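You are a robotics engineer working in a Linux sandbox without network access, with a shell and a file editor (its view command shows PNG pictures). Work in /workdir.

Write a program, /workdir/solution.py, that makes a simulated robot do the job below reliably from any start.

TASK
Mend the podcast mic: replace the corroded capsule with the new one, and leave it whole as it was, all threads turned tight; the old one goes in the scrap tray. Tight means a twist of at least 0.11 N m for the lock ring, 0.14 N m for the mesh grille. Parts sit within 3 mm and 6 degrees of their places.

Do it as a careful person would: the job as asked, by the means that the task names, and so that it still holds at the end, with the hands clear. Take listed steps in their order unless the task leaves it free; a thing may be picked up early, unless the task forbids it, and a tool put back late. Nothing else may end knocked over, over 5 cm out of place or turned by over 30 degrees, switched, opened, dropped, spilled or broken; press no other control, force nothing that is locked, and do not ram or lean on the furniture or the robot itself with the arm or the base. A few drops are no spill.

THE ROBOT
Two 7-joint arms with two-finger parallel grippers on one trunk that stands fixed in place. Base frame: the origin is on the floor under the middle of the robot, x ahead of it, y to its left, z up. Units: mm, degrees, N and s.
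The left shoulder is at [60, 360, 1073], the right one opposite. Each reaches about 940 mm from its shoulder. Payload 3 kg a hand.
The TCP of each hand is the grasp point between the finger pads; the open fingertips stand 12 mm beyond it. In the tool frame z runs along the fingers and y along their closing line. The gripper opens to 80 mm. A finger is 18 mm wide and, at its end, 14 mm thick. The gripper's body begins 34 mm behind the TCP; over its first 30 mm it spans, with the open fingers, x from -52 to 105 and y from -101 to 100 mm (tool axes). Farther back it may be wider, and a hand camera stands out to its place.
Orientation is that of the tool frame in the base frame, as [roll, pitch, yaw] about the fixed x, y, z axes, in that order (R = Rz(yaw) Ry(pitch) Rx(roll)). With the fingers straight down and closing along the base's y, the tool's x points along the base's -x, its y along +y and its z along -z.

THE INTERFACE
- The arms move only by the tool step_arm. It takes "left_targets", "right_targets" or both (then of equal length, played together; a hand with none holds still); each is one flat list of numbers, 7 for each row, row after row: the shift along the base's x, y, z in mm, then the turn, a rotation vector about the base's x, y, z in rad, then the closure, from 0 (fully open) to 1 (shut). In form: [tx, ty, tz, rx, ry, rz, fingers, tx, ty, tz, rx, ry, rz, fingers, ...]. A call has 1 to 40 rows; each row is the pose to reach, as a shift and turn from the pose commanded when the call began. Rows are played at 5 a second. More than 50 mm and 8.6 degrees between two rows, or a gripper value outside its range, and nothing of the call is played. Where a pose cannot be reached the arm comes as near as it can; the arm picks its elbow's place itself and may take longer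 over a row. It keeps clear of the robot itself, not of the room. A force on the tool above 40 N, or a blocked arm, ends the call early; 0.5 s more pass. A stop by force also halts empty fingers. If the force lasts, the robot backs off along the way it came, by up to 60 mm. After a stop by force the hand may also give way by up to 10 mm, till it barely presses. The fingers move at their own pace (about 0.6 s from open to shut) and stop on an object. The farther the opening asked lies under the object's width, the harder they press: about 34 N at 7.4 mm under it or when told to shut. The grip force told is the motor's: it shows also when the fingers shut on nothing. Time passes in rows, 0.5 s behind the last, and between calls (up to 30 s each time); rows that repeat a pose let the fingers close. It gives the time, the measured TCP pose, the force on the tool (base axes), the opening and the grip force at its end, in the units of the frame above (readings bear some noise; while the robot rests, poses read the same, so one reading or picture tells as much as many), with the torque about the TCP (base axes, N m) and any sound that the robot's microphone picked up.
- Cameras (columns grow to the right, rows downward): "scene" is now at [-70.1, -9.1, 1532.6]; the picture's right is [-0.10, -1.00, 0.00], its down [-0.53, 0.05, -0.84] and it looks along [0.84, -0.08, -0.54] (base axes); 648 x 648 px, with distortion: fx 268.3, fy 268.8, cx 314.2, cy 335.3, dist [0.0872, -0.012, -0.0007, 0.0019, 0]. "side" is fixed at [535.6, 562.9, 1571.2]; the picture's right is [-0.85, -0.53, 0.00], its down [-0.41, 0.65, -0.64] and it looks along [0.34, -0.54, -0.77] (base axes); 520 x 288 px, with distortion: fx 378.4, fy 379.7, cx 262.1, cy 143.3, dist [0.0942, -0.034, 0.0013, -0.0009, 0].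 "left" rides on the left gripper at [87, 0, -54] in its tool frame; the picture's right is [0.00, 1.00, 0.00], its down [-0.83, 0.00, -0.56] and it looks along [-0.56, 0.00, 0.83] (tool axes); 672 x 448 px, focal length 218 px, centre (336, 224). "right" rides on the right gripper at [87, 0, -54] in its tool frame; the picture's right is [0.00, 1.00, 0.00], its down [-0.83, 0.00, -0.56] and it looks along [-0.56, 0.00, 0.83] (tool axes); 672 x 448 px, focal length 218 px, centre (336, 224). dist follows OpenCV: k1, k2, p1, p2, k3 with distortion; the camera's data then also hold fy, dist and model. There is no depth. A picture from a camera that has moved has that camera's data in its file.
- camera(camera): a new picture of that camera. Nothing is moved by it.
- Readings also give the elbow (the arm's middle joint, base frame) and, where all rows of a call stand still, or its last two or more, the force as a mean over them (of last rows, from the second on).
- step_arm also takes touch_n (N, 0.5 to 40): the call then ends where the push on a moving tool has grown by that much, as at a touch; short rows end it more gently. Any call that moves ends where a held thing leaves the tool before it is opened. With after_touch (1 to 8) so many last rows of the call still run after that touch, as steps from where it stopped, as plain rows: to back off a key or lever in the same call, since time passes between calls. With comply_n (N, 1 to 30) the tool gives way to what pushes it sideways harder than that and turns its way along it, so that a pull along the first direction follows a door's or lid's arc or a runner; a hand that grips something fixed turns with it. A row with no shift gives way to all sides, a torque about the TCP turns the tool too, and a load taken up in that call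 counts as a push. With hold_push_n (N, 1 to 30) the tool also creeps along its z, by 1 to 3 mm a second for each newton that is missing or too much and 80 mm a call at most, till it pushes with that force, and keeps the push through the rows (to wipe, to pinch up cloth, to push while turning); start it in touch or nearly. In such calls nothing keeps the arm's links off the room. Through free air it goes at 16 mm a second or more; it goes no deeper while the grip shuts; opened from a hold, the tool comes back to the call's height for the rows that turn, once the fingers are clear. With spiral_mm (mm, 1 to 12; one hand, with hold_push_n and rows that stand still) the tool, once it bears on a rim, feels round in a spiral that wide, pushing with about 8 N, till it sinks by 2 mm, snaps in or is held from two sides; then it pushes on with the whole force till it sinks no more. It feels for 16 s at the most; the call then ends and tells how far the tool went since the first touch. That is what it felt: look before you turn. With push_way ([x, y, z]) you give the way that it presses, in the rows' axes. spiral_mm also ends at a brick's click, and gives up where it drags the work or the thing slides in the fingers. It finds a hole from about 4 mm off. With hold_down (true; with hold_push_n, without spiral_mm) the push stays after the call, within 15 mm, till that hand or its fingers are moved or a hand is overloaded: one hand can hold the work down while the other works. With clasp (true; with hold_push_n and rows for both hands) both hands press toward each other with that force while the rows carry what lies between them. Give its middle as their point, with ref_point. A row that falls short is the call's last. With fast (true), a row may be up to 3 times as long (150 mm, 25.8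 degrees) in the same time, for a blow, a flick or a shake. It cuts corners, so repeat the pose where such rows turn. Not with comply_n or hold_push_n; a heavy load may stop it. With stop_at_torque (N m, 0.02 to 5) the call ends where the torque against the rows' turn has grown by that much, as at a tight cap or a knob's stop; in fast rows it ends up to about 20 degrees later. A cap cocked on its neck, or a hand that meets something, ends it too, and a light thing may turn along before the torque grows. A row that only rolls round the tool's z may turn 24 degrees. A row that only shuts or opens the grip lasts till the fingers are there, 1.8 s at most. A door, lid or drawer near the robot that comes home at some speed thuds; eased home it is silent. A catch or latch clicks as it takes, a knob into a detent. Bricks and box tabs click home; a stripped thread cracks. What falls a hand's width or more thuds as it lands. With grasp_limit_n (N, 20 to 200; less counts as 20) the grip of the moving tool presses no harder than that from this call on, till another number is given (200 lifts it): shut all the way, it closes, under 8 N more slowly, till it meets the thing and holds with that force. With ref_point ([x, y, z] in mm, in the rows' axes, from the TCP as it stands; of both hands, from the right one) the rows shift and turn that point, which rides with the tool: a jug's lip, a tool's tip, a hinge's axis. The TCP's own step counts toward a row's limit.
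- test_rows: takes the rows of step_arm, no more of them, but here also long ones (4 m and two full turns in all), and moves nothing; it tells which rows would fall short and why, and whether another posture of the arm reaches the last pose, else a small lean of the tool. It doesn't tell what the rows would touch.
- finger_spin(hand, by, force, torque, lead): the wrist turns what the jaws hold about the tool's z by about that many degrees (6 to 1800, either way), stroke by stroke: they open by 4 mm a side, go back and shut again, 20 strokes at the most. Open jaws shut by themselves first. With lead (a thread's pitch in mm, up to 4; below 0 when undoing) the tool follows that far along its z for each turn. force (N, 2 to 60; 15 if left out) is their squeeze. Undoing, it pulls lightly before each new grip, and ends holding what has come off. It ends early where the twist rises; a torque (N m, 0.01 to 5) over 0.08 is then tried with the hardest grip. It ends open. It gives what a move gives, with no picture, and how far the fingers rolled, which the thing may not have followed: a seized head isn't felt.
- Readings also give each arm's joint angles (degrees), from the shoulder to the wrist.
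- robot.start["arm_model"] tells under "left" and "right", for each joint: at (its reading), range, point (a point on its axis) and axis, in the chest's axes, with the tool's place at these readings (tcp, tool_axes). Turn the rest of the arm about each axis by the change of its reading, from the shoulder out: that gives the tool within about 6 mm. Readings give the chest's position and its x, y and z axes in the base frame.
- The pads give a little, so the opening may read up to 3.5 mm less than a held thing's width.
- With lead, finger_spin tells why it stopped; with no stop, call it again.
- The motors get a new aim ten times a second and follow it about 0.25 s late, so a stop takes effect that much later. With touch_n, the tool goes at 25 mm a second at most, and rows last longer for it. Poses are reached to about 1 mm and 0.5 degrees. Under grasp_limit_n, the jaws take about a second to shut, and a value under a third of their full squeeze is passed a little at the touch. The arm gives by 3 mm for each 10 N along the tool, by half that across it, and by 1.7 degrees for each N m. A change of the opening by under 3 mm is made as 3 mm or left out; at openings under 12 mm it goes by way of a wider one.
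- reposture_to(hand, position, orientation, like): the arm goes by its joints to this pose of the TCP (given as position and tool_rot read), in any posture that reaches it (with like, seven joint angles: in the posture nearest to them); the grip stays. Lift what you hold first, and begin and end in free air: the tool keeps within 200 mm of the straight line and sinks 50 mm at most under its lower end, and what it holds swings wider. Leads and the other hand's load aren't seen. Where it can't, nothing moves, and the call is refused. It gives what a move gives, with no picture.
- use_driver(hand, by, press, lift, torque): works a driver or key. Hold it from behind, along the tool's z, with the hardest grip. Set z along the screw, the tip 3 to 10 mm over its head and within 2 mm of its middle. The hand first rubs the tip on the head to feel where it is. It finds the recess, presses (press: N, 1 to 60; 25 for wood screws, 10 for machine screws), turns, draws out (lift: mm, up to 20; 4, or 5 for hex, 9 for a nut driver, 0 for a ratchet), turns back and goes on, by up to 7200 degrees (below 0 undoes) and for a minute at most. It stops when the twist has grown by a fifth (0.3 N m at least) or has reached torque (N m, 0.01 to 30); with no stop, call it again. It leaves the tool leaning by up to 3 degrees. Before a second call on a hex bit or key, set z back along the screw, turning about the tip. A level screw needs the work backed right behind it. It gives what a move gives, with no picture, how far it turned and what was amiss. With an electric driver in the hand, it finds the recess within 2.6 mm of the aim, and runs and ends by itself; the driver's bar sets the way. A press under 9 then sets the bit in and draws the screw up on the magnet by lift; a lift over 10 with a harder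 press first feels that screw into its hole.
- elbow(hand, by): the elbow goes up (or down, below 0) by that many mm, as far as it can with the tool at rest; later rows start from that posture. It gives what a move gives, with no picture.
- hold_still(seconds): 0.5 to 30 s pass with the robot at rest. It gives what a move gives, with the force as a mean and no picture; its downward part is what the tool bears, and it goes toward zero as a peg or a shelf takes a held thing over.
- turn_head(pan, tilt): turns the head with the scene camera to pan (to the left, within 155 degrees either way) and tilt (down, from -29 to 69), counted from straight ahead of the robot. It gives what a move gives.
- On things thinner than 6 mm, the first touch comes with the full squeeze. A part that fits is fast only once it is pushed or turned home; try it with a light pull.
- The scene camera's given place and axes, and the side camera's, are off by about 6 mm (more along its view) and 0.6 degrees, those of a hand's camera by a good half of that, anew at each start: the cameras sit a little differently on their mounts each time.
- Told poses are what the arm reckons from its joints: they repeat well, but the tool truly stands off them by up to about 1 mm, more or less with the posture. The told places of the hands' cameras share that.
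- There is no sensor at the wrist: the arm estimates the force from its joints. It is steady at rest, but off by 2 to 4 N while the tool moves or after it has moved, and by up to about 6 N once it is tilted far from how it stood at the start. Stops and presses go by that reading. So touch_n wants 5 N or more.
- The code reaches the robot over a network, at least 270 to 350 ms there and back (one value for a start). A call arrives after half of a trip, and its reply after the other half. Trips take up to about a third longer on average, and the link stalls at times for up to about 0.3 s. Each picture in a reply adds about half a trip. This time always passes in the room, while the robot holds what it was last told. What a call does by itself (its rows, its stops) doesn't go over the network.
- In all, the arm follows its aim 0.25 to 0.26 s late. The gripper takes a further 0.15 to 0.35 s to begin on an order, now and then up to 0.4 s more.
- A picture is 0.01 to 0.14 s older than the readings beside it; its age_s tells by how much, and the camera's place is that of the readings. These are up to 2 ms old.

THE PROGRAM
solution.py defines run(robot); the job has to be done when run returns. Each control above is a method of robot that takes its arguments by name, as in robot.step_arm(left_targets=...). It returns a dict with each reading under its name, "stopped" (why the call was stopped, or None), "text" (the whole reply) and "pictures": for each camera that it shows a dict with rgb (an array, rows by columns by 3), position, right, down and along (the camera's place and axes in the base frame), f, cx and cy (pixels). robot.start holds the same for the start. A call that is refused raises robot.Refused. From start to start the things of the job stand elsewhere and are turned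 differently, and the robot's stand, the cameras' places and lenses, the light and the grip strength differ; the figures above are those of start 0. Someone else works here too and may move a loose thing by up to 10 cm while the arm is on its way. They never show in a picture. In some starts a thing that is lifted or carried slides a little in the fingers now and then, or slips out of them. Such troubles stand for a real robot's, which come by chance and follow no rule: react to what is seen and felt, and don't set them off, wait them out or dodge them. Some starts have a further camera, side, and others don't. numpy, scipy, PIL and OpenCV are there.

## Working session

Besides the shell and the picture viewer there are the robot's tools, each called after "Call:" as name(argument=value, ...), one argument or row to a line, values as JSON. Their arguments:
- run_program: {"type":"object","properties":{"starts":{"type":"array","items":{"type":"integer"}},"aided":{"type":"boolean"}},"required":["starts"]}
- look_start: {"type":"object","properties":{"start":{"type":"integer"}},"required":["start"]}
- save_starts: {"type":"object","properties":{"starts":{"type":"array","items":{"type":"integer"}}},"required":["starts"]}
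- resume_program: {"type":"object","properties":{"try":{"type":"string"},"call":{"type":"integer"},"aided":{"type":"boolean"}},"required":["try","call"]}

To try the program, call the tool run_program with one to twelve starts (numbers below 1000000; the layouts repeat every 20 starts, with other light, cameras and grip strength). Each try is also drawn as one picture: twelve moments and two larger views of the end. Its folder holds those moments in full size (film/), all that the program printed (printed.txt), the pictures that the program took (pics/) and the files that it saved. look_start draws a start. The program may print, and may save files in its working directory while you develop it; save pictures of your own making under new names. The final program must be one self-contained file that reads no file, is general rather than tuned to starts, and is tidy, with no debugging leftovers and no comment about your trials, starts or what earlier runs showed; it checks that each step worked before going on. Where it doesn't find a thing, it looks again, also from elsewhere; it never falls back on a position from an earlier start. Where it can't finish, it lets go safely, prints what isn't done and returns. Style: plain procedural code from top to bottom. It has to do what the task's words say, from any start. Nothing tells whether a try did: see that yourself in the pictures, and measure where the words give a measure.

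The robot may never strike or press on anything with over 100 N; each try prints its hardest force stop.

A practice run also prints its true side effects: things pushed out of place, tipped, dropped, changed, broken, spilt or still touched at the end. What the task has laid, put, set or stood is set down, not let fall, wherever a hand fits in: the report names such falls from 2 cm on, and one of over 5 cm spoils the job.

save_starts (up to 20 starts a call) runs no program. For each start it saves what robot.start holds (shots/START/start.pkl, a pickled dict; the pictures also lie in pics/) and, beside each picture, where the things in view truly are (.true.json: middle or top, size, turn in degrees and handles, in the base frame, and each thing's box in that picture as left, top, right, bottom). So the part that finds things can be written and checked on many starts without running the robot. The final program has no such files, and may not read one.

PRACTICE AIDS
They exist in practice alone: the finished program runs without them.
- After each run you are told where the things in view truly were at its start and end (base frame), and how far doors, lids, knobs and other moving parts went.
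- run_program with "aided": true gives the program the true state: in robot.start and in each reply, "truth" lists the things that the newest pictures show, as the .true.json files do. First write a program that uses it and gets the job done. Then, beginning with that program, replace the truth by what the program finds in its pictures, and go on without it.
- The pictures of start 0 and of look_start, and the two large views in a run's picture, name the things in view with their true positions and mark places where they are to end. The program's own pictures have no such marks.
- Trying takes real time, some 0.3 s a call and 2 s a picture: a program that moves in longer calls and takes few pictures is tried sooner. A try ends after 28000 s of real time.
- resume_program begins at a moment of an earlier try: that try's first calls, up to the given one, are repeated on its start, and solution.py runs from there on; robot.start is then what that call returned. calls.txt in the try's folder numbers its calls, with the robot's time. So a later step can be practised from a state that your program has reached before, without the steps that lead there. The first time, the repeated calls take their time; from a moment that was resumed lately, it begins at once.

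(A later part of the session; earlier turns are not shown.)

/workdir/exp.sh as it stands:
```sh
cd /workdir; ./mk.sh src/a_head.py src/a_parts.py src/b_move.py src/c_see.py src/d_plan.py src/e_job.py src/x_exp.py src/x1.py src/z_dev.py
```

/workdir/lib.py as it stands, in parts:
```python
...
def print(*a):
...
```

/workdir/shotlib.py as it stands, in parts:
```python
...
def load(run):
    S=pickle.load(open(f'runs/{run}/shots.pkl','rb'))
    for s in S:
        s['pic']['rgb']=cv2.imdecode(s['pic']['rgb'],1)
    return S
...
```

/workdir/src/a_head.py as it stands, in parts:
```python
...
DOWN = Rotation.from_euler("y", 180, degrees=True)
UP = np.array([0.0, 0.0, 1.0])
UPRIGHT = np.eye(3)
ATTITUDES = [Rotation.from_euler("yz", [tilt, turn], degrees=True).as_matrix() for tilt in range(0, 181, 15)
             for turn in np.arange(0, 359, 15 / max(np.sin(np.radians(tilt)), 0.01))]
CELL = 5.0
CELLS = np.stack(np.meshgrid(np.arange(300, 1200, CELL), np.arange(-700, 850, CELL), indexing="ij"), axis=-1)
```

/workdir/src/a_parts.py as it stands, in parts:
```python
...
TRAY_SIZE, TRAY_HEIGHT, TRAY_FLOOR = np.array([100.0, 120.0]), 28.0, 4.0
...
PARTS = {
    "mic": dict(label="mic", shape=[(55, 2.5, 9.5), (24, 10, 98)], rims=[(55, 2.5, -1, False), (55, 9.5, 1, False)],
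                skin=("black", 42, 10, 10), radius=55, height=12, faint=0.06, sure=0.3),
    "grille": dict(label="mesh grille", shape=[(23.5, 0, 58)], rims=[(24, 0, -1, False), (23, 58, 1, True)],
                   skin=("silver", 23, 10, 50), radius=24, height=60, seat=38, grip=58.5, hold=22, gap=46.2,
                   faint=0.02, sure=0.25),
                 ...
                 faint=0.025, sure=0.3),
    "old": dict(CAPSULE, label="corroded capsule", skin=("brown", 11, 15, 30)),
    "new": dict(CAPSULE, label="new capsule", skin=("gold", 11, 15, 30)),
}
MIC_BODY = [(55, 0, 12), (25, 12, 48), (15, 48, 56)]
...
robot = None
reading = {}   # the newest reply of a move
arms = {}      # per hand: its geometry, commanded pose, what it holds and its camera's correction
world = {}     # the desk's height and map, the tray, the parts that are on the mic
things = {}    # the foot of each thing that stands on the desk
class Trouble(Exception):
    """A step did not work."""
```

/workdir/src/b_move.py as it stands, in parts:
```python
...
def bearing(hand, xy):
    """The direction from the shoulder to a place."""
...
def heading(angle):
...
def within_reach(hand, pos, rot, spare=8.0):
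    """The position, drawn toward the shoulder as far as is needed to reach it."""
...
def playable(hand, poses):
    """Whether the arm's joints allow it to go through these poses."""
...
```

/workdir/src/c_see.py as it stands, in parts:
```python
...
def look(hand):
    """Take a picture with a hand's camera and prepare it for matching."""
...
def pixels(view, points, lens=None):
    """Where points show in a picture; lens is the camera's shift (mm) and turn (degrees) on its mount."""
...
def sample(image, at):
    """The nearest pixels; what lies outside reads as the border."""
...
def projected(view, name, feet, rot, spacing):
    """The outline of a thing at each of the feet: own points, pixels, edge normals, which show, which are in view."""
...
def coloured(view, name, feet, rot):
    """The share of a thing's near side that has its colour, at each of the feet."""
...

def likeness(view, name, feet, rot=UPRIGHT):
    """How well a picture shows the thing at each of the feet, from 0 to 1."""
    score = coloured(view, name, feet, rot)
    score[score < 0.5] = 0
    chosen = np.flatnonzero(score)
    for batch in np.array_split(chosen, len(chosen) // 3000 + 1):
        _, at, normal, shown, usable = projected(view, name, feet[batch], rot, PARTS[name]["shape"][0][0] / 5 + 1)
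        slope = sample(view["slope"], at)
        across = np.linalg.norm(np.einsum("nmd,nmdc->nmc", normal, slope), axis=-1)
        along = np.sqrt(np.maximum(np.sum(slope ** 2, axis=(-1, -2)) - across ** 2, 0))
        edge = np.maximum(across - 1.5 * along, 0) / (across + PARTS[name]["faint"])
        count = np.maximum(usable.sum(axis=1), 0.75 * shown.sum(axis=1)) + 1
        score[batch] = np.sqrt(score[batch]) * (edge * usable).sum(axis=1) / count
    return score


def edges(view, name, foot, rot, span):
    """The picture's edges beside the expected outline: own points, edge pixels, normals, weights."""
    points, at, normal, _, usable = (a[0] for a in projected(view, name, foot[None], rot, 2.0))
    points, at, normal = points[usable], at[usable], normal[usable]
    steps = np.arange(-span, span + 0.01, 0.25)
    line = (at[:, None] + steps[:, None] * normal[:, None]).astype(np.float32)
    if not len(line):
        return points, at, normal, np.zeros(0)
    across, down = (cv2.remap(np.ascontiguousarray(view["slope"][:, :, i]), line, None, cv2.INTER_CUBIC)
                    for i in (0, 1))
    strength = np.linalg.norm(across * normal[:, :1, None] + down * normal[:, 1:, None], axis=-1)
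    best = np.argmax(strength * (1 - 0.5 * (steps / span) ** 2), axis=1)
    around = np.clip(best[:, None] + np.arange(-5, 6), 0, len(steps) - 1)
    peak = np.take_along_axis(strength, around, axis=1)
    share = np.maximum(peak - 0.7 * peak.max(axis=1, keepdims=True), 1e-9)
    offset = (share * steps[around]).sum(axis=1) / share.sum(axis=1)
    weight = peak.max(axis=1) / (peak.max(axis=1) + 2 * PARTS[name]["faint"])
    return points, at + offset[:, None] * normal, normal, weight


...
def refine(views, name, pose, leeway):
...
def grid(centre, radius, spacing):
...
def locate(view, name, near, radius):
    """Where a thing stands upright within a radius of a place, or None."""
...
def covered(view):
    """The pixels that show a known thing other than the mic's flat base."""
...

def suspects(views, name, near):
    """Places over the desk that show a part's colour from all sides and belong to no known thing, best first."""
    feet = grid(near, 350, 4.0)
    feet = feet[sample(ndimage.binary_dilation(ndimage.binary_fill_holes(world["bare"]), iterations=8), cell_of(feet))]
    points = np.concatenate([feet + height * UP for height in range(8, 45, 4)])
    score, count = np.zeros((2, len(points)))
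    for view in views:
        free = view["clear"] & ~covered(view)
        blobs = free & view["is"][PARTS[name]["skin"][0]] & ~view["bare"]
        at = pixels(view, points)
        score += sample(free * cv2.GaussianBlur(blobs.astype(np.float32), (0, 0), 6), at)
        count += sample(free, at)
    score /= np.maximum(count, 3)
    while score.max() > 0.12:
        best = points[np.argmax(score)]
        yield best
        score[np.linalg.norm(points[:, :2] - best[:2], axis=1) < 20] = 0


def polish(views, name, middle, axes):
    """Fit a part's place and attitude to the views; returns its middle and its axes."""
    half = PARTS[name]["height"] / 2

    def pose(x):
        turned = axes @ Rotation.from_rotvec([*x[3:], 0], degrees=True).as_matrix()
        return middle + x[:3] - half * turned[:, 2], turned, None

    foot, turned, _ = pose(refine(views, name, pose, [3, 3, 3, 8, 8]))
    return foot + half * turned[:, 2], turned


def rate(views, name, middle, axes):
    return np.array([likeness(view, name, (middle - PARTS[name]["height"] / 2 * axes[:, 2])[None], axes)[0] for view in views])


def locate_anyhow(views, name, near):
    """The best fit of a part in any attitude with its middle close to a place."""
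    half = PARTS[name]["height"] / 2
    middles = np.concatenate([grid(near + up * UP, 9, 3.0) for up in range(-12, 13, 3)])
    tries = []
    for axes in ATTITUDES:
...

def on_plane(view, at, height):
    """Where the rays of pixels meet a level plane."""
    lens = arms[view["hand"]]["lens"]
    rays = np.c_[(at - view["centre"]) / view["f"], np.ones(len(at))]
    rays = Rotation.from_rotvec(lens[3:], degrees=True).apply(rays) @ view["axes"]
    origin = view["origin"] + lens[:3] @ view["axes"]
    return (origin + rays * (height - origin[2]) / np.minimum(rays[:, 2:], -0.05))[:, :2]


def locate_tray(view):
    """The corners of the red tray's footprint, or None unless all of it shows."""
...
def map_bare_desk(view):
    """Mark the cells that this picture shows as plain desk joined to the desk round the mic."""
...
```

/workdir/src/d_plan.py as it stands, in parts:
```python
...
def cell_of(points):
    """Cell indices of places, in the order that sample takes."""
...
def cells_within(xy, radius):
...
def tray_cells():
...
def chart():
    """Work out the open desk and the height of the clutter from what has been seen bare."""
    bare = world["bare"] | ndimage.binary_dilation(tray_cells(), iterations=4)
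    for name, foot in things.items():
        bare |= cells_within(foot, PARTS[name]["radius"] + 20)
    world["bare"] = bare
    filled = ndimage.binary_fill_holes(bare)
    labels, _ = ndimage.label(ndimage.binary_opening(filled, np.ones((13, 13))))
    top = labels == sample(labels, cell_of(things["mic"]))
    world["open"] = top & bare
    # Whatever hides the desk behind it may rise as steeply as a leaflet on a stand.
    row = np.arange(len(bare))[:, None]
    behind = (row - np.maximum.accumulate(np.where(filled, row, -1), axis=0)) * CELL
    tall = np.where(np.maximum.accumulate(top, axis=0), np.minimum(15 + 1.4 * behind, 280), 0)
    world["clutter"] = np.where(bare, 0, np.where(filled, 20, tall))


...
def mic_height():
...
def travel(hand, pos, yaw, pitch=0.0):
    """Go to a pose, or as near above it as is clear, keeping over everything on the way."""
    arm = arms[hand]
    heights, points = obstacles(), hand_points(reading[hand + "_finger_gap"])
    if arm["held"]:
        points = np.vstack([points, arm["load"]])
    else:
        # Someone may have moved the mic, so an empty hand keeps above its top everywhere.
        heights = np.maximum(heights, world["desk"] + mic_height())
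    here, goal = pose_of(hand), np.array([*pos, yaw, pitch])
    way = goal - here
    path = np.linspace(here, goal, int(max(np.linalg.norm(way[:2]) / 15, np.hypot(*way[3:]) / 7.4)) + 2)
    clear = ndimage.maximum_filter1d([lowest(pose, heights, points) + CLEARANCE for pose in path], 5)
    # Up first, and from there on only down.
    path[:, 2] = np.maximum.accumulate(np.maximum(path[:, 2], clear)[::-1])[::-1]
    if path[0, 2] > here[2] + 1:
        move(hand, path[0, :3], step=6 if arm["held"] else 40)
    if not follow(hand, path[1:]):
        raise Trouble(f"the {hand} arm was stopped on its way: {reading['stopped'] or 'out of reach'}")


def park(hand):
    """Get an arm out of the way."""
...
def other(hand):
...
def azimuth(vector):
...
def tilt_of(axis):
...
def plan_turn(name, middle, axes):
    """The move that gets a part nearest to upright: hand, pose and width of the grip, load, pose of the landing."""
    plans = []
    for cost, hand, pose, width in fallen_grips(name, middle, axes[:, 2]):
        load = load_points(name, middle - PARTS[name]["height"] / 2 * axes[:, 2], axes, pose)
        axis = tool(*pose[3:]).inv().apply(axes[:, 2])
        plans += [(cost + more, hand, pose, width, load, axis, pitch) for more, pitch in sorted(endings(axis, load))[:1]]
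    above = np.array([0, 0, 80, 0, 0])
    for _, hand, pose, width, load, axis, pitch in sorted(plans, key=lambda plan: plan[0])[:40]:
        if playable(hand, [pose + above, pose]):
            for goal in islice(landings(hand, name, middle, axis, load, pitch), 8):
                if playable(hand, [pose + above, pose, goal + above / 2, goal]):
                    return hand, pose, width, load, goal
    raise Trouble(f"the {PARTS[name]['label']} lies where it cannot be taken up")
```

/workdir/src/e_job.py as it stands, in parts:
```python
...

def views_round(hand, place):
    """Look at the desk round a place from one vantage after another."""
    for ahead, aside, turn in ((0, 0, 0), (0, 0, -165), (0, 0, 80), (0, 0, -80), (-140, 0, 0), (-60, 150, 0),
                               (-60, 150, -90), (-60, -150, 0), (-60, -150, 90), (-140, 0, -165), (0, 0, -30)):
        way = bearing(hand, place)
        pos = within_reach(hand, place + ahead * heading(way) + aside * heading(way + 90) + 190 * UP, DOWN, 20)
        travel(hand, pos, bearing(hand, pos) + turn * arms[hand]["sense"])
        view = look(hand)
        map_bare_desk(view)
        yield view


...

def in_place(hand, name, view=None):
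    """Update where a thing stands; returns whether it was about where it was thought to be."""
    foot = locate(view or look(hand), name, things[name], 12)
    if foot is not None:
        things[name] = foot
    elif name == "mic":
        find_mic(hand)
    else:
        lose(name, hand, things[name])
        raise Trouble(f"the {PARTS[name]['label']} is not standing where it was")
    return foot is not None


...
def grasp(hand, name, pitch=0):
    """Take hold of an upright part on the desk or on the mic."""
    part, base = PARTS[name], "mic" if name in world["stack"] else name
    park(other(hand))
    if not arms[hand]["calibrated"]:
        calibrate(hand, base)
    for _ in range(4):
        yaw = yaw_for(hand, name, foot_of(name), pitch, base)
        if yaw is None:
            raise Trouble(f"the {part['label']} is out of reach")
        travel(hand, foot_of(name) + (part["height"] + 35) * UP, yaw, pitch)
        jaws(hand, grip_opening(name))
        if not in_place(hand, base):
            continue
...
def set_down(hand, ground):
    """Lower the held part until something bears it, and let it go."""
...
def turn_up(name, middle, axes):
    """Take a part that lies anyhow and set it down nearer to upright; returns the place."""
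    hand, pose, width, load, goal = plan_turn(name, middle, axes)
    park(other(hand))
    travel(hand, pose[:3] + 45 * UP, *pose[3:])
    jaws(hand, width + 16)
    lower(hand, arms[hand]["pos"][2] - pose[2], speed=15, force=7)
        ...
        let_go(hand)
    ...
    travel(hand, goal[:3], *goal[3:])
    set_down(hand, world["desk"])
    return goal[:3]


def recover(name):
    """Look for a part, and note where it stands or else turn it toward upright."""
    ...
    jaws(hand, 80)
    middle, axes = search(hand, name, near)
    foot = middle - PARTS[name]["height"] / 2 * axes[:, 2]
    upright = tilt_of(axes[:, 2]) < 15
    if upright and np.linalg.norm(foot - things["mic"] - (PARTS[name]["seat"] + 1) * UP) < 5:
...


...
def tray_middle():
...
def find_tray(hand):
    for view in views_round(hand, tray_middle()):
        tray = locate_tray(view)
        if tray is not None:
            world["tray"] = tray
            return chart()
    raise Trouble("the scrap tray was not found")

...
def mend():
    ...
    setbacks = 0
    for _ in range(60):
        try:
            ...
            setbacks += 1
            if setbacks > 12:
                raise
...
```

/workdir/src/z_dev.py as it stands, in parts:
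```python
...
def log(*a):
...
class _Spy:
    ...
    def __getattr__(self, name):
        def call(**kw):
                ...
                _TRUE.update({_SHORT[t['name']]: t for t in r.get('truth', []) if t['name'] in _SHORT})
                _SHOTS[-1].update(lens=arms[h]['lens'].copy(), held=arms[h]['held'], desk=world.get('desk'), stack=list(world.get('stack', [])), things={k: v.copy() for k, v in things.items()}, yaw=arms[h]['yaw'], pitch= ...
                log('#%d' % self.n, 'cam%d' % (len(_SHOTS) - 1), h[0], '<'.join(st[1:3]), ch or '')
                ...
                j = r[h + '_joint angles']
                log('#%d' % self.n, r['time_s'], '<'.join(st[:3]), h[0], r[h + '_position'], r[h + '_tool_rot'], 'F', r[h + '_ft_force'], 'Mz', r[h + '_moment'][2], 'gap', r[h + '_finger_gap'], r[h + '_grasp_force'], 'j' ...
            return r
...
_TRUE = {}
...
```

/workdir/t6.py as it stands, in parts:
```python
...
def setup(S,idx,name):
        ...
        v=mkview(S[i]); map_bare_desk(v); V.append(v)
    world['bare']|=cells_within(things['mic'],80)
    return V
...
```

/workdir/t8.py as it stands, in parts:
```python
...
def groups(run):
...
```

View /workdir/pics/fallen3.png

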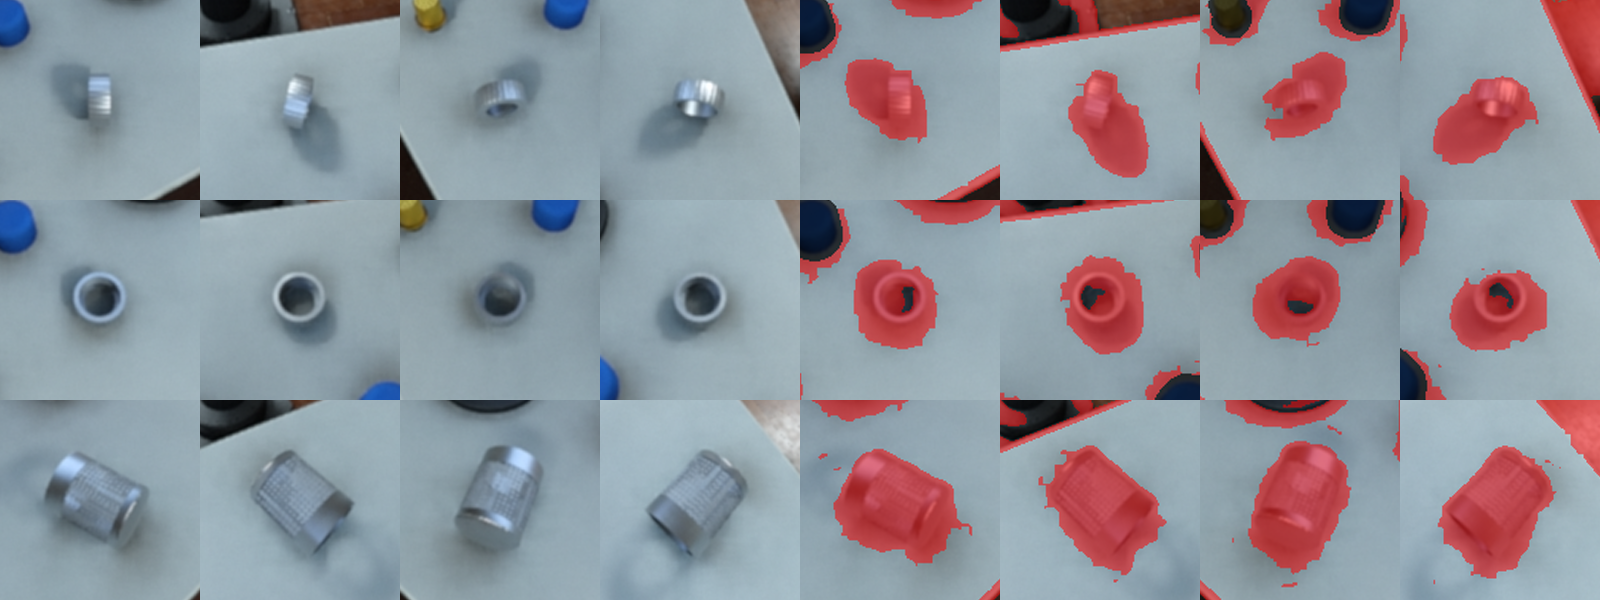

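```bash
cd /workdir; python3 - <<'E'
p='src/a_head.py'; s=open(p).read()
s=s.replace('''CELL = 5.0''','''RESTING = [axes for axes in ATTITUDES if round(axes[2, 2], 3) in (1, 0, -1)]
FLIP = np.diag([1.0, -1.0, -1.0])
CELL = 5.0''')
open(p,'w').write(s)
p='src/a_parts.py'; s=open(p).read()
s=s.replace('("brown", 11, 15, 30)','("brown", 11, 12, 30)').replace('("gold", 11, 15, 30)','("gold", 11, 12, 30)')
open(p,'w').write(s)

p='src/c_see.py'; s=open(p).read()
a=s.index('def likeness'); b=s.index('def edges')
s=s[:a]+'''def edginess(view, name, feet, rot):
    """For each point of the outline at each of the feet, how clear an edge shows there; which show and are in view."""
    _, at, normal, shown, usable = projected(view, name, feet, rot, PARTS[name]["shape"][0][0] / 5 + 1)
    slope = sample(view["slope"], at)
    across = np.linalg.norm(np.einsum("nmd,nmdc->nmc", normal, slope), axis=-1)
    along = np.sqrt(np.maximum(np.sum(slope ** 2, axis=(-1, -2)) - across ** 2, 0))
    return usable * np.maximum(across - 1.5 * along, 0) / (across + PARTS[name]["faint"]), shown, usable


def likeness(view, name, feet, rot=UPRIGHT):
    """How well a picture shows the thing at each of the feet, from 0 to 1."""
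    score = coloured(view, name, feet, rot)
    score[score < 0.4] = 0
    chosen = np.flatnonzero(score)
    for first in range(0, len(chosen), 3000):
        batch = chosen[first:first + 3000]
        edge, shown, usable = edginess(view, name, feet[batch], rot)
        count = np.maximum(usable.sum(axis=1), 0.75 * shown.sum(axis=1)) + 1
        score[batch] = np.sqrt(score[batch]) * edge.sum(axis=1) / count
    return score


'''+s[b:]
a=s.index('def suspects'); b=s.index('def on_plane')
s=s[:a]+'''def suspects(views, name, near):
    """Where on the desk, the mic's base or the tray a part may have come to rest: its middles, best first."""
    part = PARTS[name]
    ground = grid(near, 350, 2.5)
    ground = ground[sample(ndimage.binary_dilation(world["top"], iterations=6), cell_of(ground))]
    ground[:, 2] += TRAY_FLOOR * sample(tray_cells(), cell_of(ground))
    ground[np.linalg.norm(ground - things["mic"], axis=1) < PARTS["mic"]["radius"], 2] += PARTS["mic"]["height"]
    unknown = [~view["bare"] & ~covered(view) for view in views]
    middles, scores = [], []
    for axes in RESTING:
        places = ground + (part["height"] / 2 if abs(axes[2, 2]) > 0.5 else part["shape"][0][0]) * UP
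        seen = [sample(mask, pixels(view, places)) for view, mask in zip(views, unknown)]
        bare = [sample(view["bare"], pixels(view, places)) for view in views]
        places = places[(np.sum(seen, axis=0) >= 2) & (np.sum(bare, axis=0) == 0)]
        middles.append(places)
        scores.append(sum(likeness(view, name, places - part["height"] / 2 * axes[:, 2], axes) for view in views))
    middles, scores = np.concatenate(middles), np.concatenate(scores)
    while scores.max(initial=0) > 0.4:
        best = middles[np.argmax(scores)]
        yield best
        scores[np.linalg.norm(middles - best, axis=1) < 20] = 0


def foot_at(name, middle, axes):
    return middle - PARTS[name]["height"] / 2 * axes[:, 2]


def polish(views, name, middle, axes):
    """Fit a part's place and attitude to the views; returns its middle and its axes."""

    def pose(x):
        turned = axes @ Rotation.from_rotvec([*x[3:], 0], degrees=True).as_matrix()
        return foot_at(name, middle + x[:3], turned), turned, None

    x = refine(views, name, pose, [3, 3, 3, 8, 8])
    return middle + x[:3], pose(x)[1]


def rate(views, name, middle, axes):
    return np.array([likeness(view, name, foot_at(name, middle, axes)[None], axes)[0] for view in views])


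def evidence(views, name, middle, axes):
    """How much of the pictures' edges a pose explains."""
    seen = [edginess(view, name, foot_at(name, middle, axes)[None], axes) for view in views]
    return sum(edge.sum() - 0.2 * usable.sum() for edge, _, usable in seen)


def locate_anyhow(views, name, near):
    """The best fit of a part in any attitude with its middle close to a place: its middle and its axes."""
    middles = np.concatenate([grid(near + up * UP, 9, 3.0) for up in range(-9, 10, 3)])
    from_mic = middles - things["mic"]
    middles = middles[(np.hypot(*from_mic.T[:2]) > MIC_BODY[1][0] + 5) | (from_mic[:, 2] > MIC_BODY[1][2] + 4)]
    tries = []
    for axes in ATTITUDES if len(middles) else ():
        score = sum(likeness(view, name, foot_at(name, middles, axes), axes) for view in views)
        tries.append((score.max(), middles[np.argmax(score)], axes))
    tries.sort(key=lambda fit: -fit[0])
    fits = [polish(views, name, *fit[1:]) for fit in tries[:6]]
    middle, axes = max(fits, key=lambda fit: rate(views, name, *fit).sum(), default=(near, UPRIGHT))
    return max((middle, axes), polish(views, name, middle, axes @ FLIP), key=lambda fit: evidence(views, name, *fit))


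'''+s[b:]
open(p,'w').write(s)

p='src/d_plan.py'; s=open(p).read()
s=s.replace('''    top = labels == sample(labels, cell_of(things["mic"]))
''','''    world["top"] = top = labels == sample(labels, cell_of(things["mic"]))
''')
s=s.replace('''        # Someone may have moved the mic, so an empty hand keeps above its top everywhere.
        heights = np.maximum(heights, world["desk"] + mic_height())
''','''        # Someone may have moved the mic, and a lost part may stand anywhere, even on top of it.
        lost = max([PARTS[name]["height"] for name in world["lost"]], default=0)
        heights = np.maximum(heights, world["desk"] + mic_height() + lost * cells_within(things["mic"], 45))
''')
s=s.replace("middle - PARTS[name][\"height\"] / 2 * axes[:, 2], axes, pose)","foot_at(name, middle, axes), axes, pose)")
s=s.replace('''        if playable(hand, [pose + above, pose]):
''','''        park(other(hand))
        if playable(hand, [pose + above, pose]):
''')
open(p,'w').write(s)

p='src/e_job.py'; s=open(p).read()
a=s.index('def views_round'); b=s.index('def in_place')
s=s[:a]+'''def views_round(hand, place, height=190, back=0):
    """Look at a place on the desk from four sides."""
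    turns = bearing(hand, place) + np.array([85, 0, -85, -170]) * arms[hand]["sense"]
    for yaw in turns[::1 if abs(turns[0] - arms[hand]["yaw"]) < abs(turns[-1] - arms[hand]["yaw"]) else -1]:
        travel(hand, within_reach(hand, place - back * heading(yaw) + height * UP, DOWN, 20), yaw)
        view = look(hand)
        map_bare_desk(view)
        yield view


def vantages(hand, place):
    """Places on the desk to look round from, this one first."""
    way = bearing(hand, place)
    for ahead, aside in ((0, 0), (-120, 0), (-40, 170), (-40, -170)):
        yield np.array([*place[:2], world["desk"]]) + ahead * heading(way) + aside * heading(way + 90)


def find_mic(hand):
    """Look round until two views agree on where the mic stands."""
    seen = []
    for vantage in vantages(hand, things["mic"]):
        for view in views_round(hand, vantage):
            foot = locate(view, "mic", things["mic"], 150)
            if foot is not None and any(np.linalg.norm(foot - earlier) < 4 for earlier in seen):
                things["mic"] = foot
                return chart()
            seen += [] if foot is None else [foot]
    raise Trouble("the mic was not found")


def search(hand, name, near):
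    """Look round for a part in any attitude, then at close range; returns its middle and its axes."""
    part = PARTS[name]
    for vantage in vantages(hand, near):
        views = list(views_round(hand, vantage))
        if not any(locate(view, "mic", things["mic"], 4) is not None for view in views):
            find_mic(hand)
        chart()
        places = list(islice(suspects(views, name, vantage), 3))
        if np.linalg.norm(near - things["mic"]) < 70:
            heights = np.arange(part["seat"] + part["height"] / 2, mic_height() + part["height"] / 2 + 12, 18)
            places += [things["mic"] + height * UP for height in heights]
        fits = sorted((locate_anyhow(views, name, place) for place in places), key=lambda fit: -rate(views, name, *fit).sum())
        for fit in fits: log('   wide', fit[0], tilt_of(fit[1][:, 2]), rate(views, name, *fit) * 100)
        for middle, _ in fits[:2]:
            close = list(views_round(hand, middle, 95, 50))
            fit = locate_anyhow(close, name, middle)
            score = np.sort(rate(close, name, *fit))
            log('FOUND', name, fit[0], tilt_of(fit[1][:, 2]), azimuth(fit[1][:, 2]), score * 100, 'true', _TRUE.get(name, {}).get('centre'), _TRUE.get(name, {}).get('tilt'))
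            if score[-2] > part["sure"] and score.mean() > 0.8 * part["sure"]:
                return fit
    raise Trouble(f"the {part['label']} was not found")


'''+s[b:]
s=s.replace('''    for view in views_round(hand, tray_middle()):
        tray = locate_tray(view)
        if tray is not None:
            world["tray"] = tray
            return chart()
''','''    for vantage in vantages(hand, tray_middle()):
        for tray in map(locate_tray, views_round(hand, vantage)):
            if tray is not None:
                world["tray"] = tray
                return chart()
''')
s=s.replace('''    hand, pose, width, load, goal = plan_turn(name, middle, axes)
    park(other(hand))
''','''    hand, pose, width, load, goal = plan_turn(name, middle, axes)
    log('PLAN', hand, pose, width, goal)
''')
s=s.replace('''    set_down(hand, world["desk"])
    return goal[:3]
''','''    set_down(hand, world["desk"])
    travel(hand, within_reach(hand, goal[:3] + 150 * UP, DOWN, 20), goal[3])
    reading.update(robot.elbow(hand=hand, by=300))
    return goal[:3]
''')
s=s.replace('''    foot = middle - PARTS[name]["height"] / 2 * axes[:, 2]
    upright''','''    foot = foot_at(name, middle, axes)
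    upright''')
open(p,'w').write(s)
p='src/z_dev.py'; s=open(p).read()
s=s.replace("int(j[6]), opt or ''","int(j[6]), opt or ''").replace("'gap', r[h + '_finger_gap'], r[h + '_grasp_force'],","'gap', r[h + '_finger_gap'], 'e%d' % r[h + '_elbow'][2],")
s=s.replace("things={k: v.copy() for k, v in things.items()},","things={k: v.copy() for k, v in things.items()}, lost=dict(world.get('lost', {})), tray=world.get('tray'), bare=np.packbits(world['bare']) if 'bare' in world else None,")
open(p,'w').write(s)
E
cat > src/y_drop.py <<'E'

# ---- practice only: let go of carried parts at random moments
_rng = None
_drops = dict(grille=2, liner=2, ring=2, old=1, new=2)
_play = play
def play(hand, rows, **options):
    global _rng
    import inspect
    _rng = _rng or np.random.default_rng(int(robot.start['left_position'][0] * 10) + int(robot.start['pictures']['left']['rgb'].sum() % 9973))
    name = arms[hand]['held']
    st = [f.function for f in inspect.stack(0)[1:6]]
    if name and name not in world['stack'] and 'travel' in st and 'move' not in st and 'turn_up' not in st and _drops[name] and len(rows) > 2 and _rng.random() < 0.6:
        _drops[name] -= 1
        k = int(_rng.integers(0, min(len(rows), 9)))
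        if 'seat' in st: k = max(len(rows) - 3 - k, 0)
        log('DROP', name, k, len(rows))
        w = min(arms[hand]['width'] + 8, 80)
        rows = rows[:k] + [(s, t, w) for s, t, _ in rows[k:k + 3]]
        rows += [rows[-1]] * 2 + [(rows[-1][0] + 30 * UP, rows[-1][1], w)] + [(rows[-1][0] + 60 * UP, rows[-1][1], 0)] * 5
    return _play(hand, rows, **options)
E
cat > drop.sh <<'E'
cd /workdir; ./mk.sh src/a_head.py src/a_parts.py src/b_move.py src/c_see.py src/d_plan.py src/e_job.py src/y_drop.py src/z_dev.py
E
chmod +x drop.sh; sed -i 's/if setbacks > 12:/if setbacks > 20:/; s/for _ in range(60):/for _ in range(90):/' src/e_job.py; ./drop.sh
sed -i "s/world\['bare'\]|=cells_within(things\['mic'\],80)/world['bare']|=cells_within(things['mic'],80); world['lost']={}\n    w=pickle.load(open(f'runs\/{S[0][\"run\"]}\/state.pkl','rb'))[0]; world['tray']=w['tray']; world['bare']=w['bare'].copy(); chart()/" t6.py; sed -i "s/^    for s in S:/    for s in S:\n        s['run']=run/" shotlib.py
sed -i 's/sd=list(islice(suspects(V,name,c\*\[1,1,0\]+\[20,20,world\[.desk.\]\]),5))/t0=time.time(); sd=list(islice(suspects(V,name,c*[1,1,0]+[20,20,world["desk"]]),5)); ts=time.time()-t0/; s/.%.0fs.%t1/"ev %.0f %.0f"%(evidence(V,name,m,ax),evidence(V,name,m2,ax2)),"%.0fs %.0fs"%(ts,t1)/' t9.py; python3 t9.py
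```

```text
new 97 az-77 seed#0/1 [ 0  0 -3] | err [ 0.3 -0.1 -1.3] tilt 95 az -74 [0.38 0.45 0.46 0.4 ] flip [0.23 0.22 0.24 0.29] ev 36 22 2s 3s
new 180 az-152 seed#0/1 [ 0 -2 -1] | err [-0.  -0.1 -1.6] tilt 178 az 56 [0. 0. 0. 0.] flip [0.31 0.   0.3  0.  ] ev 46 38 2s 1s
new 97 az103 seed#0/2 [ 0  0 -3] | err [-0.1 -0.4  0.3] tilt 99 az 101 [0.41 0.52 0.46 0.46] flip [0.24 0.3  0.31 0.25] ev 40 24 2s 4s
new 0 az29 seed#0/1 [ 0  0 -1] | err [ 0.1 -0.2 -0.7] tilt 1 az -72 [0.48 0.42 0.58 0.39] flip [0.37 0.49 0.42 0.54] ev 38 31 2s 4s
liner 90 az56 seed#0/1 [ 0  0 -2] | err [-0.6 -0.8 -2.3] tilt 90 az 57 [0.54 0.6  0.54 0.57] flip [0.53 0.5  0.61 0.48] ev 69 59 2s 3s
liner 180 az57 seed#0/1 [ 0  0 -1] | err [-0.3  0.1 -1.2] tilt 179 az 107 [0.5  0.52 0.55 0.49] flip [0.6  0.61 0.57 0.54] ev 86 64 2s 3s
liner 90 az-125 seed#0/1 [ 0  0 -1] | err [ 0.   0.5 -1.2] tilt 89 az -124 [0.55 0.54 0.58 0.55] flip [0.55 0.57 0.47 0.6 ] ev 66 61 2s 3s
liner 0 az-123 seed#0/1 [ 0  0 -1] | err [ 0.1 -0.5 -3.7] tilt 1 az 106 [0.66 0.66 0.6  0.57] flip [0.31 0.34 0.3  0.33] ev 68 45 2s 4s
ring 90 az-116 seed#0/5 [ 0  0 -2] | err [-0.9 -0.6 -2.4] tilt 88 az -114 [0.38 0.41 0.46 0.28] flip [0.43 0.4  0.38 0.3 ] ev 42 35 25s 4s
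ring 180 az-129 seed#0/5 [ 0  0 -1] | err [ 3.  -0.3 -1.1] tilt 163 az -37 [0.6  0.48 0.42 0.43] flip [0.58 0.24 0.31 0.36] ev 66 46 24s 4s
ring 90 az52 seed#0/5 [-2  0 -2] | err [-0.3  0.5 -1.6] tilt 88 az 53 [0.34 0.36 0.42 0.34] flip [0.28 0.35 0.31 0.29] ev 38 25 23s 4s
ring 0 az51 seed#0/5 [ 0  0 -1] | err [ 0.3 -0.5 -0.4] tilt 4 az 94 [0.7  0.68 0.55 0.66] flip [0.44 0.41 0.3  0.5 ] ev 97 51 24s 4s
grille 90 az-161 seed#0/5 [ 2  0 -2] | err [ 0.3  0.3 -0.2] tilt 88 az -161 [0.4  0.43 0.48 0.45] flip [0.41 0.4  0.5  0.5 ] ev 48 47 27s 4s
```

```bash
cd /workdir; cat > t11.py <<'E'
from t6 import *
from t8 import groups
S,G=groups('040_start9'); name,idx,az=G[-1]
V=setup(S,idx,name); t=V[-1]['truth'][name]; c=np.array(t['centre'],float)
m,ax=locate_anyhow(V,name,c); 
if abs(azimuth(ax[:,2])+161)>30: ax=ax@FLIP
base=list(PARTS['grille']['rims'])
for z in range(6,58,2):
    PARTS['grille']['rims']=base+[(24,z,0,False)]; e=evidence(V,name,m,ax); PARTS['grille']['rims']=base
    print(z,'%.0f'%(e-evidence(V,name,m,ax)),end=' | ')
for r in (18,19,20,21,22):
    PARTS['grille']['rims']=base+[(r,0,-1,True)]; e=evidence(V,name,m,ax); PARTS['grille']['rims']=base
    print('r',r,'%.0f'%(e-evidence(V,name,m,ax)),end=' | ')
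E
python3 t11.py
```

```text
6 -8 | 8 -8 | 10 -8 | 12 -4 | 14 7 | 16 1 | 18 -4 | 20 -6 | 22 -6 | 24 -6 | 26 -7 | 28 -5 | 30 -5 | 32 -6 | 34 -6 | 36 -6 | 38 -6 | 40 -6 | 42 -4 | 44 -5 | 46 -7 | 48 -7 | 50 -1 | 52 4 | 54 2 | 56 -2 | r 18 7 | r 19 6 | r 20 5 | r 21 7 | r 22 4 | 
```

Call:
run_program(
  starts=[3,10,15],
  aided=true,
)

```text
start 3: the program ran to its end; ended at 6814 s after 3169 calls; force stops 0; side effects: none; picture: runs/041_start3/film.png
truly, at the start (base frame, mm): podcast mic middle [678.0, 38.0, 768.0], turned -70.0 degrees; new capsule middle [760.0, 182.0, 757.0], turned 155.0 degrees; pop liner middle [678.0, 38.0, 816.0], turned -70.0 degrees; lock ring middle [678.0, 38.0, 795.0], turned -70.0 degrees; mesh grille middle [678.0, 38.0, 808.0], turned -70.0 degrees; pod scrap top [810.0, -130.0, 744.0], turned -90.0 degrees; scrap tray middle [810.0, -130.0, 754.0], turned -90.0 degrees; cream keycap middle [675.0, 410.0, 746.0], turned -90.0 degrees; pink keycap middle [700.0, 362.0, 746.0], turned -90.0 degrees; pink keycap middle [725.0, 410.0, 746.0], turned -90.0 degrees; cream keycap middle [750.0, 362.0, 746.0], turned -90.0 degrees; black knob middle [670.0, 515.0, 748.0], turned -90.0 degrees; cream keycap middle [775.0, 410.0, 746.0], turned -90.0 degrees; cream keycap middle [800.0, 362.0, 746.0], turned -90.0 degrees
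truly, at the end (base frame, mm): podcast mic middle [678.0, 38.0, 768.0], turned -69.0 degrees; new capsule middle [772.0, 161.0, 753.0], turned -16.0 degrees; pop liner middle [655.0, 205.0, 754.0], turned -92.0 degrees; lock ring middle [737.0, 83.0, 747.0], turned -62.0 degrees; mesh grille middle [634.0, -96.0, 770.0], turned 100.0 degrees; corroded capsule middle [821.0, -140.0, 761.0], turned -101.0 degrees; pod scrap top [810.0, -130.0, 744.0], turned -90.0 degrees; cream keycap middle [675.0, 410.0, 746.0], turned -90.0 degrees; black knob middle [670.0, 515.0, 748.0], turned -90.0 degrees; black knob middle [670.0, 570.0, 748.0], turned -90.0 degrees; pink keycap middle [700.0, 362.0, 746.0], turned -90.0 degrees; pink keycap middle [725.0, 410.0, 746.0], turned -90.0 degrees; cream keycap middle [750.0, 362.0, 746.0], turned -90.0 degrees; cream keycap middle [775.0, 410.0, 746.0], turned -90.0 degrees
Not done: the job takes too many steps

start 10: the program ran to its end; ended at 2680 s after 914 calls; force stops 0; side effects: none; picture: runs/041_start10/film.png
truly, at the start (base frame, mm): podcast mic middle [777.0, 224.0, 768.0], turned -80.0 degrees; new capsule middle [810.0, 114.0, 757.0], turned -175.0 degrees; pop liner middle [777.0, 224.0, 816.0], turned -80.0 degrees; lock ring middle [777.0, 224.0, 795.0], turned -80.0 degrees; mesh grille middle [777.0, 224.0, 808.0], turned -80.0 degrees; pod scrap top [756.0, -4.0, 744.0], turned 120.0 degrees; cream keycap middle [675.0, 460.0, 746.0], turned -90.0 degrees; pink keycap middle [700.0, 412.0, 746.0], turned -90.0 degrees; black knob middle [670.0, 565.0, 748.0], turned -90.0 degrees; pink keycap middle [725.0, 460.0, 746.0], turned -90.0 degrees; cream keycap middle [750.0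, 412.0, 746.0], turned -90.0 degrees; black knob middle [670.0, 620.0, 748.0], turned -90.0 degrees; cream keycap middle [775.0, 460.0, 746.0], turned -90.0 degrees; scrap tray middle [756.0, -4.0, 754.0], turned 120.0 degrees; cream keycap middle [800.0, 412.0, 746.0], turned -90.0 degrees; teal keycap middle [825.0, 460.0, 746.0], turned -90.0 degrees
truly, at the end (base frame, mm): podcast mic middle [777.0, 222.0, 768.0], turned -87.0 degrees; new capsule middle [777.0, 223.0, 803.0], turned -143.0 degrees; pop liner middle [776.0, 222.0, 816.0], turned 101.0 degrees; lock ring middle [777.0, 222.0, 795.0], turned -151.0 degrees; mesh grille middle [756.0, 142.0, 764.0], turned -109.0 degrees; corroded capsule middle [750.0, -12.0, 761.0], turned -97.0 degrees; pod scrap top [756.0, -4.0, 744.0], turned 120.0 degrees; cream keycap middle [675.0, 460.0, 746.0], turned -90.0 degrees; black knob middle [670.0, 565.0, 748.0], turned -90.0 degrees; pink keycap middle [700.0, 412.0, 746.0], turned -90.0 degrees; pink keycap middle [725.0, 460.0, 746.0], turned -90.0 degrees; black knob middle [670.0, 620.0, 748.0], turned -90.0 degrees; cream keycap middle [750.0, 412.0, 746.0], turned -90.0 degrees; cream keycap middle [775.0, 460.0, 746.0], turned -90.0 degrees
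Not done: the mesh grille lies where it cannot be taken up

start 15: the program ran to its end; ended at 4656 s after 2111 calls; force stops 1, the hardest at 49 N; side effects: pod grille is still touched; picture: runs/041_start15/film.png
truly, at the start (base frame, mm): podcast mic middle [812.0, 205.0, 768.0], turned -125.0 degrees; new capsule middle [708.0, 394.0, 757.0], turned -107.0 degrees; pop liner middle [812.0, 205.0, 816.0], turned -125.0 degrees; mesh grille middle [812.0, 205.0, 808.0], turned -125.0 degrees; pod scrap top [860.0, 20.0, 744.0], turned -90.0 degrees; pink keycap middle [750.0, 512.0, 746.0], turned -90.0 degrees
truly, at the end (base frame, mm): podcast mic middle [811.0, 206.0, 768.0], turned -127.0 degrees; new capsule middle [811.0, 206.0, 803.0], turned -85.0 degrees; pop liner middle [812.0, 206.0, 816.0], turned -63.0 degrees; lock ring middle [811.0, 206.0, 795.0], turned 128.0 degrees; mesh grille middle [446.0, 439.0, 1000.0], turned 136.0 degrees; corroded capsule middle [855.0, 20.0, 761.0], turned 22.0 degrees; pod scrap top [860.0, 20.0, 744.0], turned -90.0 degrees; cream keycap middle [725.0, 560.0, 746.0], turned -90.0 degrees; pink keycap middle [750.0, 512.0, 746.0], turned -90.0 degrees; pink keycap middle [775.0, 560.0, 746.0], turned -90.0 degrees
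Not done: the mesh grille does not go onto the mic
```

```bash
cd /workdir; cat > ev.py <<'E'
#!/usr/bin/env python3
import sys,glob,re
d=sorted(glob.glob(f'/workdir/runs/{sys.argv[1]}*'))[-1]; lim=int(sys.argv[2]) if len(sys.argv)>2 else 60
a=int(sys.argv[3]) if len(sys.argv)>3 else 0
n=0;c=0;k=0
for l in open(d+'/log.txt'):
    m=re.match(r'#(\d+) (cam(\d+))?',l)
    if m:
        n=int(m.group(1))
        if m.group(3): c=int(m.group(3))
    if n>=a and re.match('DROP|FOUND|PLAN|TROUBLE|CRASH',l) and 'slipped out' not in l:
        l=re.sub(r'(\d)\.\d',r'\1',l.rstrip().replace(', ',','))
        print(f'#{n}/c{c}',l[:150]); k+=1
        if k>=lim: break
E
chmod +x ev.py; ./ev.py 041_start3 36; echo; ./ev.py 041_start10 46
```

```text
#47/c14 FOUND new [759,181,757] 1 36 [49,51,54,55] true [760,182,757] 0
#67/c17 DROP grille 1 11
#85/c25 FOUND grille [656,-25,772] 74 76 [44,46,46,48] true [657,-27,771] 106
#87/c25 PLAN left [661,-4,778,-103,-22] 46 [635,-95,764,51,-6]
#124/c33 FOUND grille [651,-78,764] 92 52 [42,46,49,54] true [652,-78,764] 90
#127/c33 PLAN left [664,-61,766,-127,27] 46 [635,-95,795,-128,-60]
#162/c41 FOUND grille [633,-96,770] 0 129 [45,46,51,51] true [634,-96,770] 0
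#176/c44 DROP liner 4 10
#195/c52 FOUND liner [741,156,758] 89 -23 [40,46,54,56] true [742,157,759] 90
#198/c52 PLAN left [741,156,758,66,0] 28 [665,185,759,-31,0]
#229/c60 FOUND liner [673,180,758] 90 -120 [51,52,58,61] true [674,180,759] 90
#231/c60 PLAN left [672,177,758,59,22] 36 [655,205,761,75,-57]
#263/c68 FOUND liner [655,205,752] 0 141 [70,71,71,72] true [655,205,754] 0
#283/c71 DROP ring 4 8
#303/c79 FOUND ring [736,82,747] 0 -11 [49,69,70,73] true [737,83,747] 0
#381/c99 DROP new 6 11
#400/c107 FOUND new [675,34,792] 112 3 [23,23,31,32] true [760,182,757] 0
#400/c107 TROUBLE the new capsule lies where it cannot be taken up
#418/c115 FOUND new [677,37,791] 116 -117 [19,21,29,37] true [760,182,757] 0
#426/c119 FOUND new [731,144,757] 179 94 [46,48,48,52] true [760,182,757] 0
#456/c119 PLAN left [731,143,767,64,-50] 21 [745,175,757,29,27]
#488/c127 FOUND new [752,177,753] 96 30 [47,47,53,57] true [753,178,753] 97
#491/c127 PLAN left [759,181,753,30,0] 21 [755,175,755,45,6]
#522/c135 FOUND new [751,170,753] 96 46 [48,49,53,54] true [751,171,753] 97
#527/c135 PLAN left [756,176,753,46,0] 21 [755,175,755,45,6]
#558/c143 FOUND new [750,170,753] 96 45 [49,54,55,55] true [751,171,753] 97
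#563/c143 PLAN left [756,176,753,45,0] 21 [755,175,755,45,6]
#594/c151 FOUND new [750,170,753] 96 44 [49,50,56,58] true [751,171,753] 97
#599/c151 PLAN left [756,176,753,44,0] 21 [755,175,755,45,6]
#630/c159 FOUND new [751,171,753] 96 45 [49,52,54,56] true [751,171,753] 97
#635/c159 PLAN left [756,176,753,45,0] 21 [755,175,755,45,6]
#666/c167 FOUND new [751,170,753] 96 45 [46,48,56,57] true [752,171,753] 97
#671/c167 PLAN left [756,176,753,45,0] 21 [755,175,755,45,6]
#702/c175 FOUND new [751,170,753] 96 45 [48,49,53,58] true [752,171,753] 97
#707/c175 PLAN left [756,176,753,45,0] 21 [755,175,755,45,6]
#738/c183 FOUND new [751,170,753] 97 45 [45,46,55,55] true [752,171,753] 97

#48/c14 FOUND new [810,113,757] 0 64 [46,48,48,52] true [810,114,757] 0
#67/c17 DROP grille 8 11
#87/c25 FOUND grille [663,195,764] 91 -52 [30,33,42,49] true [661,197,764] 90
#89/c25 PLAN left [676,177,763,-52,22] 46 [645,185,764,-106,24]
#124/c33 FOUND grille [656,204,764] 88 -105 [41,43,50,51] true [656,207,764] 90
#128/c33 PLAN left [650,183,765,-105,-50] 46 [635,205,796,-15,27]
#160/c41 FOUND grille [624,206,774] 3 79 [54,56,60,63] true [656,207,764] 90
#175/c44 DROP liner 0 10
#195/c52 FOUND liner [707,294,754] 179 -46 [53,56,58,59] true [777,224,816] 0
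#199/c52 PLAN left [707,294,757,-1,27] 36 [595,385,760,-87,-57]
#232/c60 FOUND liner [596,386,758] 90 93 [52,54,55,60] true [777,224,816] 0
#234/c60 PLAN left [595,389,758,-86,27] 36 [615,395,759,-101,-57]
#266/c68 FOUND liner [618,396,752] 0 145 [65,67,67,67] true [777,224,816] 0
#286/c71 DROP ring 7 10
#306/c79 FOUND ring [699,298,747] 0 59 [56,57,66,73] true [777,224,795] 0
#357/c91 DROP new 0 10
#376/c99 FOUND new [728,80,753] 99 -79 [32,41,44,44] true [810,114,757] 0
#378/c99 PLAN left [730,72,753,-79,0] 21 [675,85,755,-114,9]
#409/c107 FOUND new [674,90,753] 95 -112 [41,41,46,53] true [810,114,757] 0
#418/c107 PLAN right [671,82,755,67,27] 21 [605,65,766,172,-60]
#456/c115 FOUND new [604,65,757] 1 157 [45,47,50,51] true [810,114,757] 0
#509/c131 FOUND ring [697,299,747] 0 53 [55,59,67,73] true [777,224,795] 0
#557/c141 DROP liner 9 16
#577/c149 FOUND liner [720,280,752] 1 -148 [57,59,62,64] true [777,224,816] 0
#636/c164 TROUBLE the mesh grille does not go onto the mic
#660/c173 FOUND grille [650,157,771] 0 5 [41,49,51,60] true [650,157,770] 180
#672/c176 DROP grille 0 10
#690/c184 FOUND grille [759,141,765] 90 -18 [34,36,47,53] true [756,142,764] 90
#690/c184 TROUBLE the mesh grille lies where it cannot be taken up
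#708/c192 FOUND grille [759,141,765] 90 -18 [30,37,47,52] true [756,142,764] 90
#708/c192 TROUBLE the mesh grille lies where it cannot be taken up
#726/c200 FOUND grille [756,141,765] 89 160 [40,42,44,53] true [756,142,764] 90
#727/c200 TROUBLE the mesh grille lies where it cannot be taken up
#745/c208 FOUND grille [756,141,765] 89 160 [36,39,47,52] true [756,142,764] 90
#746/c208 TROUBLE the mesh grille lies where it cannot be taken up
#764/c216 FOUND grille [759,141,765] 89 -18 [31,35,44,49] true [756,142,764] 90
#764/c216 TROUBLE the mesh grille lies where it cannot be taken up
#782/c224 FOUND grille [759,141,765] 89 -18 [30,41,45,49] true [756,142,764] 90
#782/c224 TROUBLE the mesh grille lies where it cannot be taken up
#800/c232 FOUND grille [759,141,765] 90 -19 [36,39,43,55] true [756,142,764] 90
#800/c232 TROUBLE the mesh grille lies where it cannot be taken up
#818/c240 FOUND grille [759,141,765] 90 -18 [32,39,44,52] true [756,142,764] 90
#818/c240 TROUBLE the mesh grille lies where it cannot be taken up
#836/c248 FOUND grille [759,141,765] 90 -18 [32,37,42,53] true [756,142,764] 90
#836/c248 TROUBLE the mesh grille lies where it cannot be taken up
#854/c256 FOUND grille [759,141,765] 90 -18 [30,35,43,52] true [756,142,764] 90
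```

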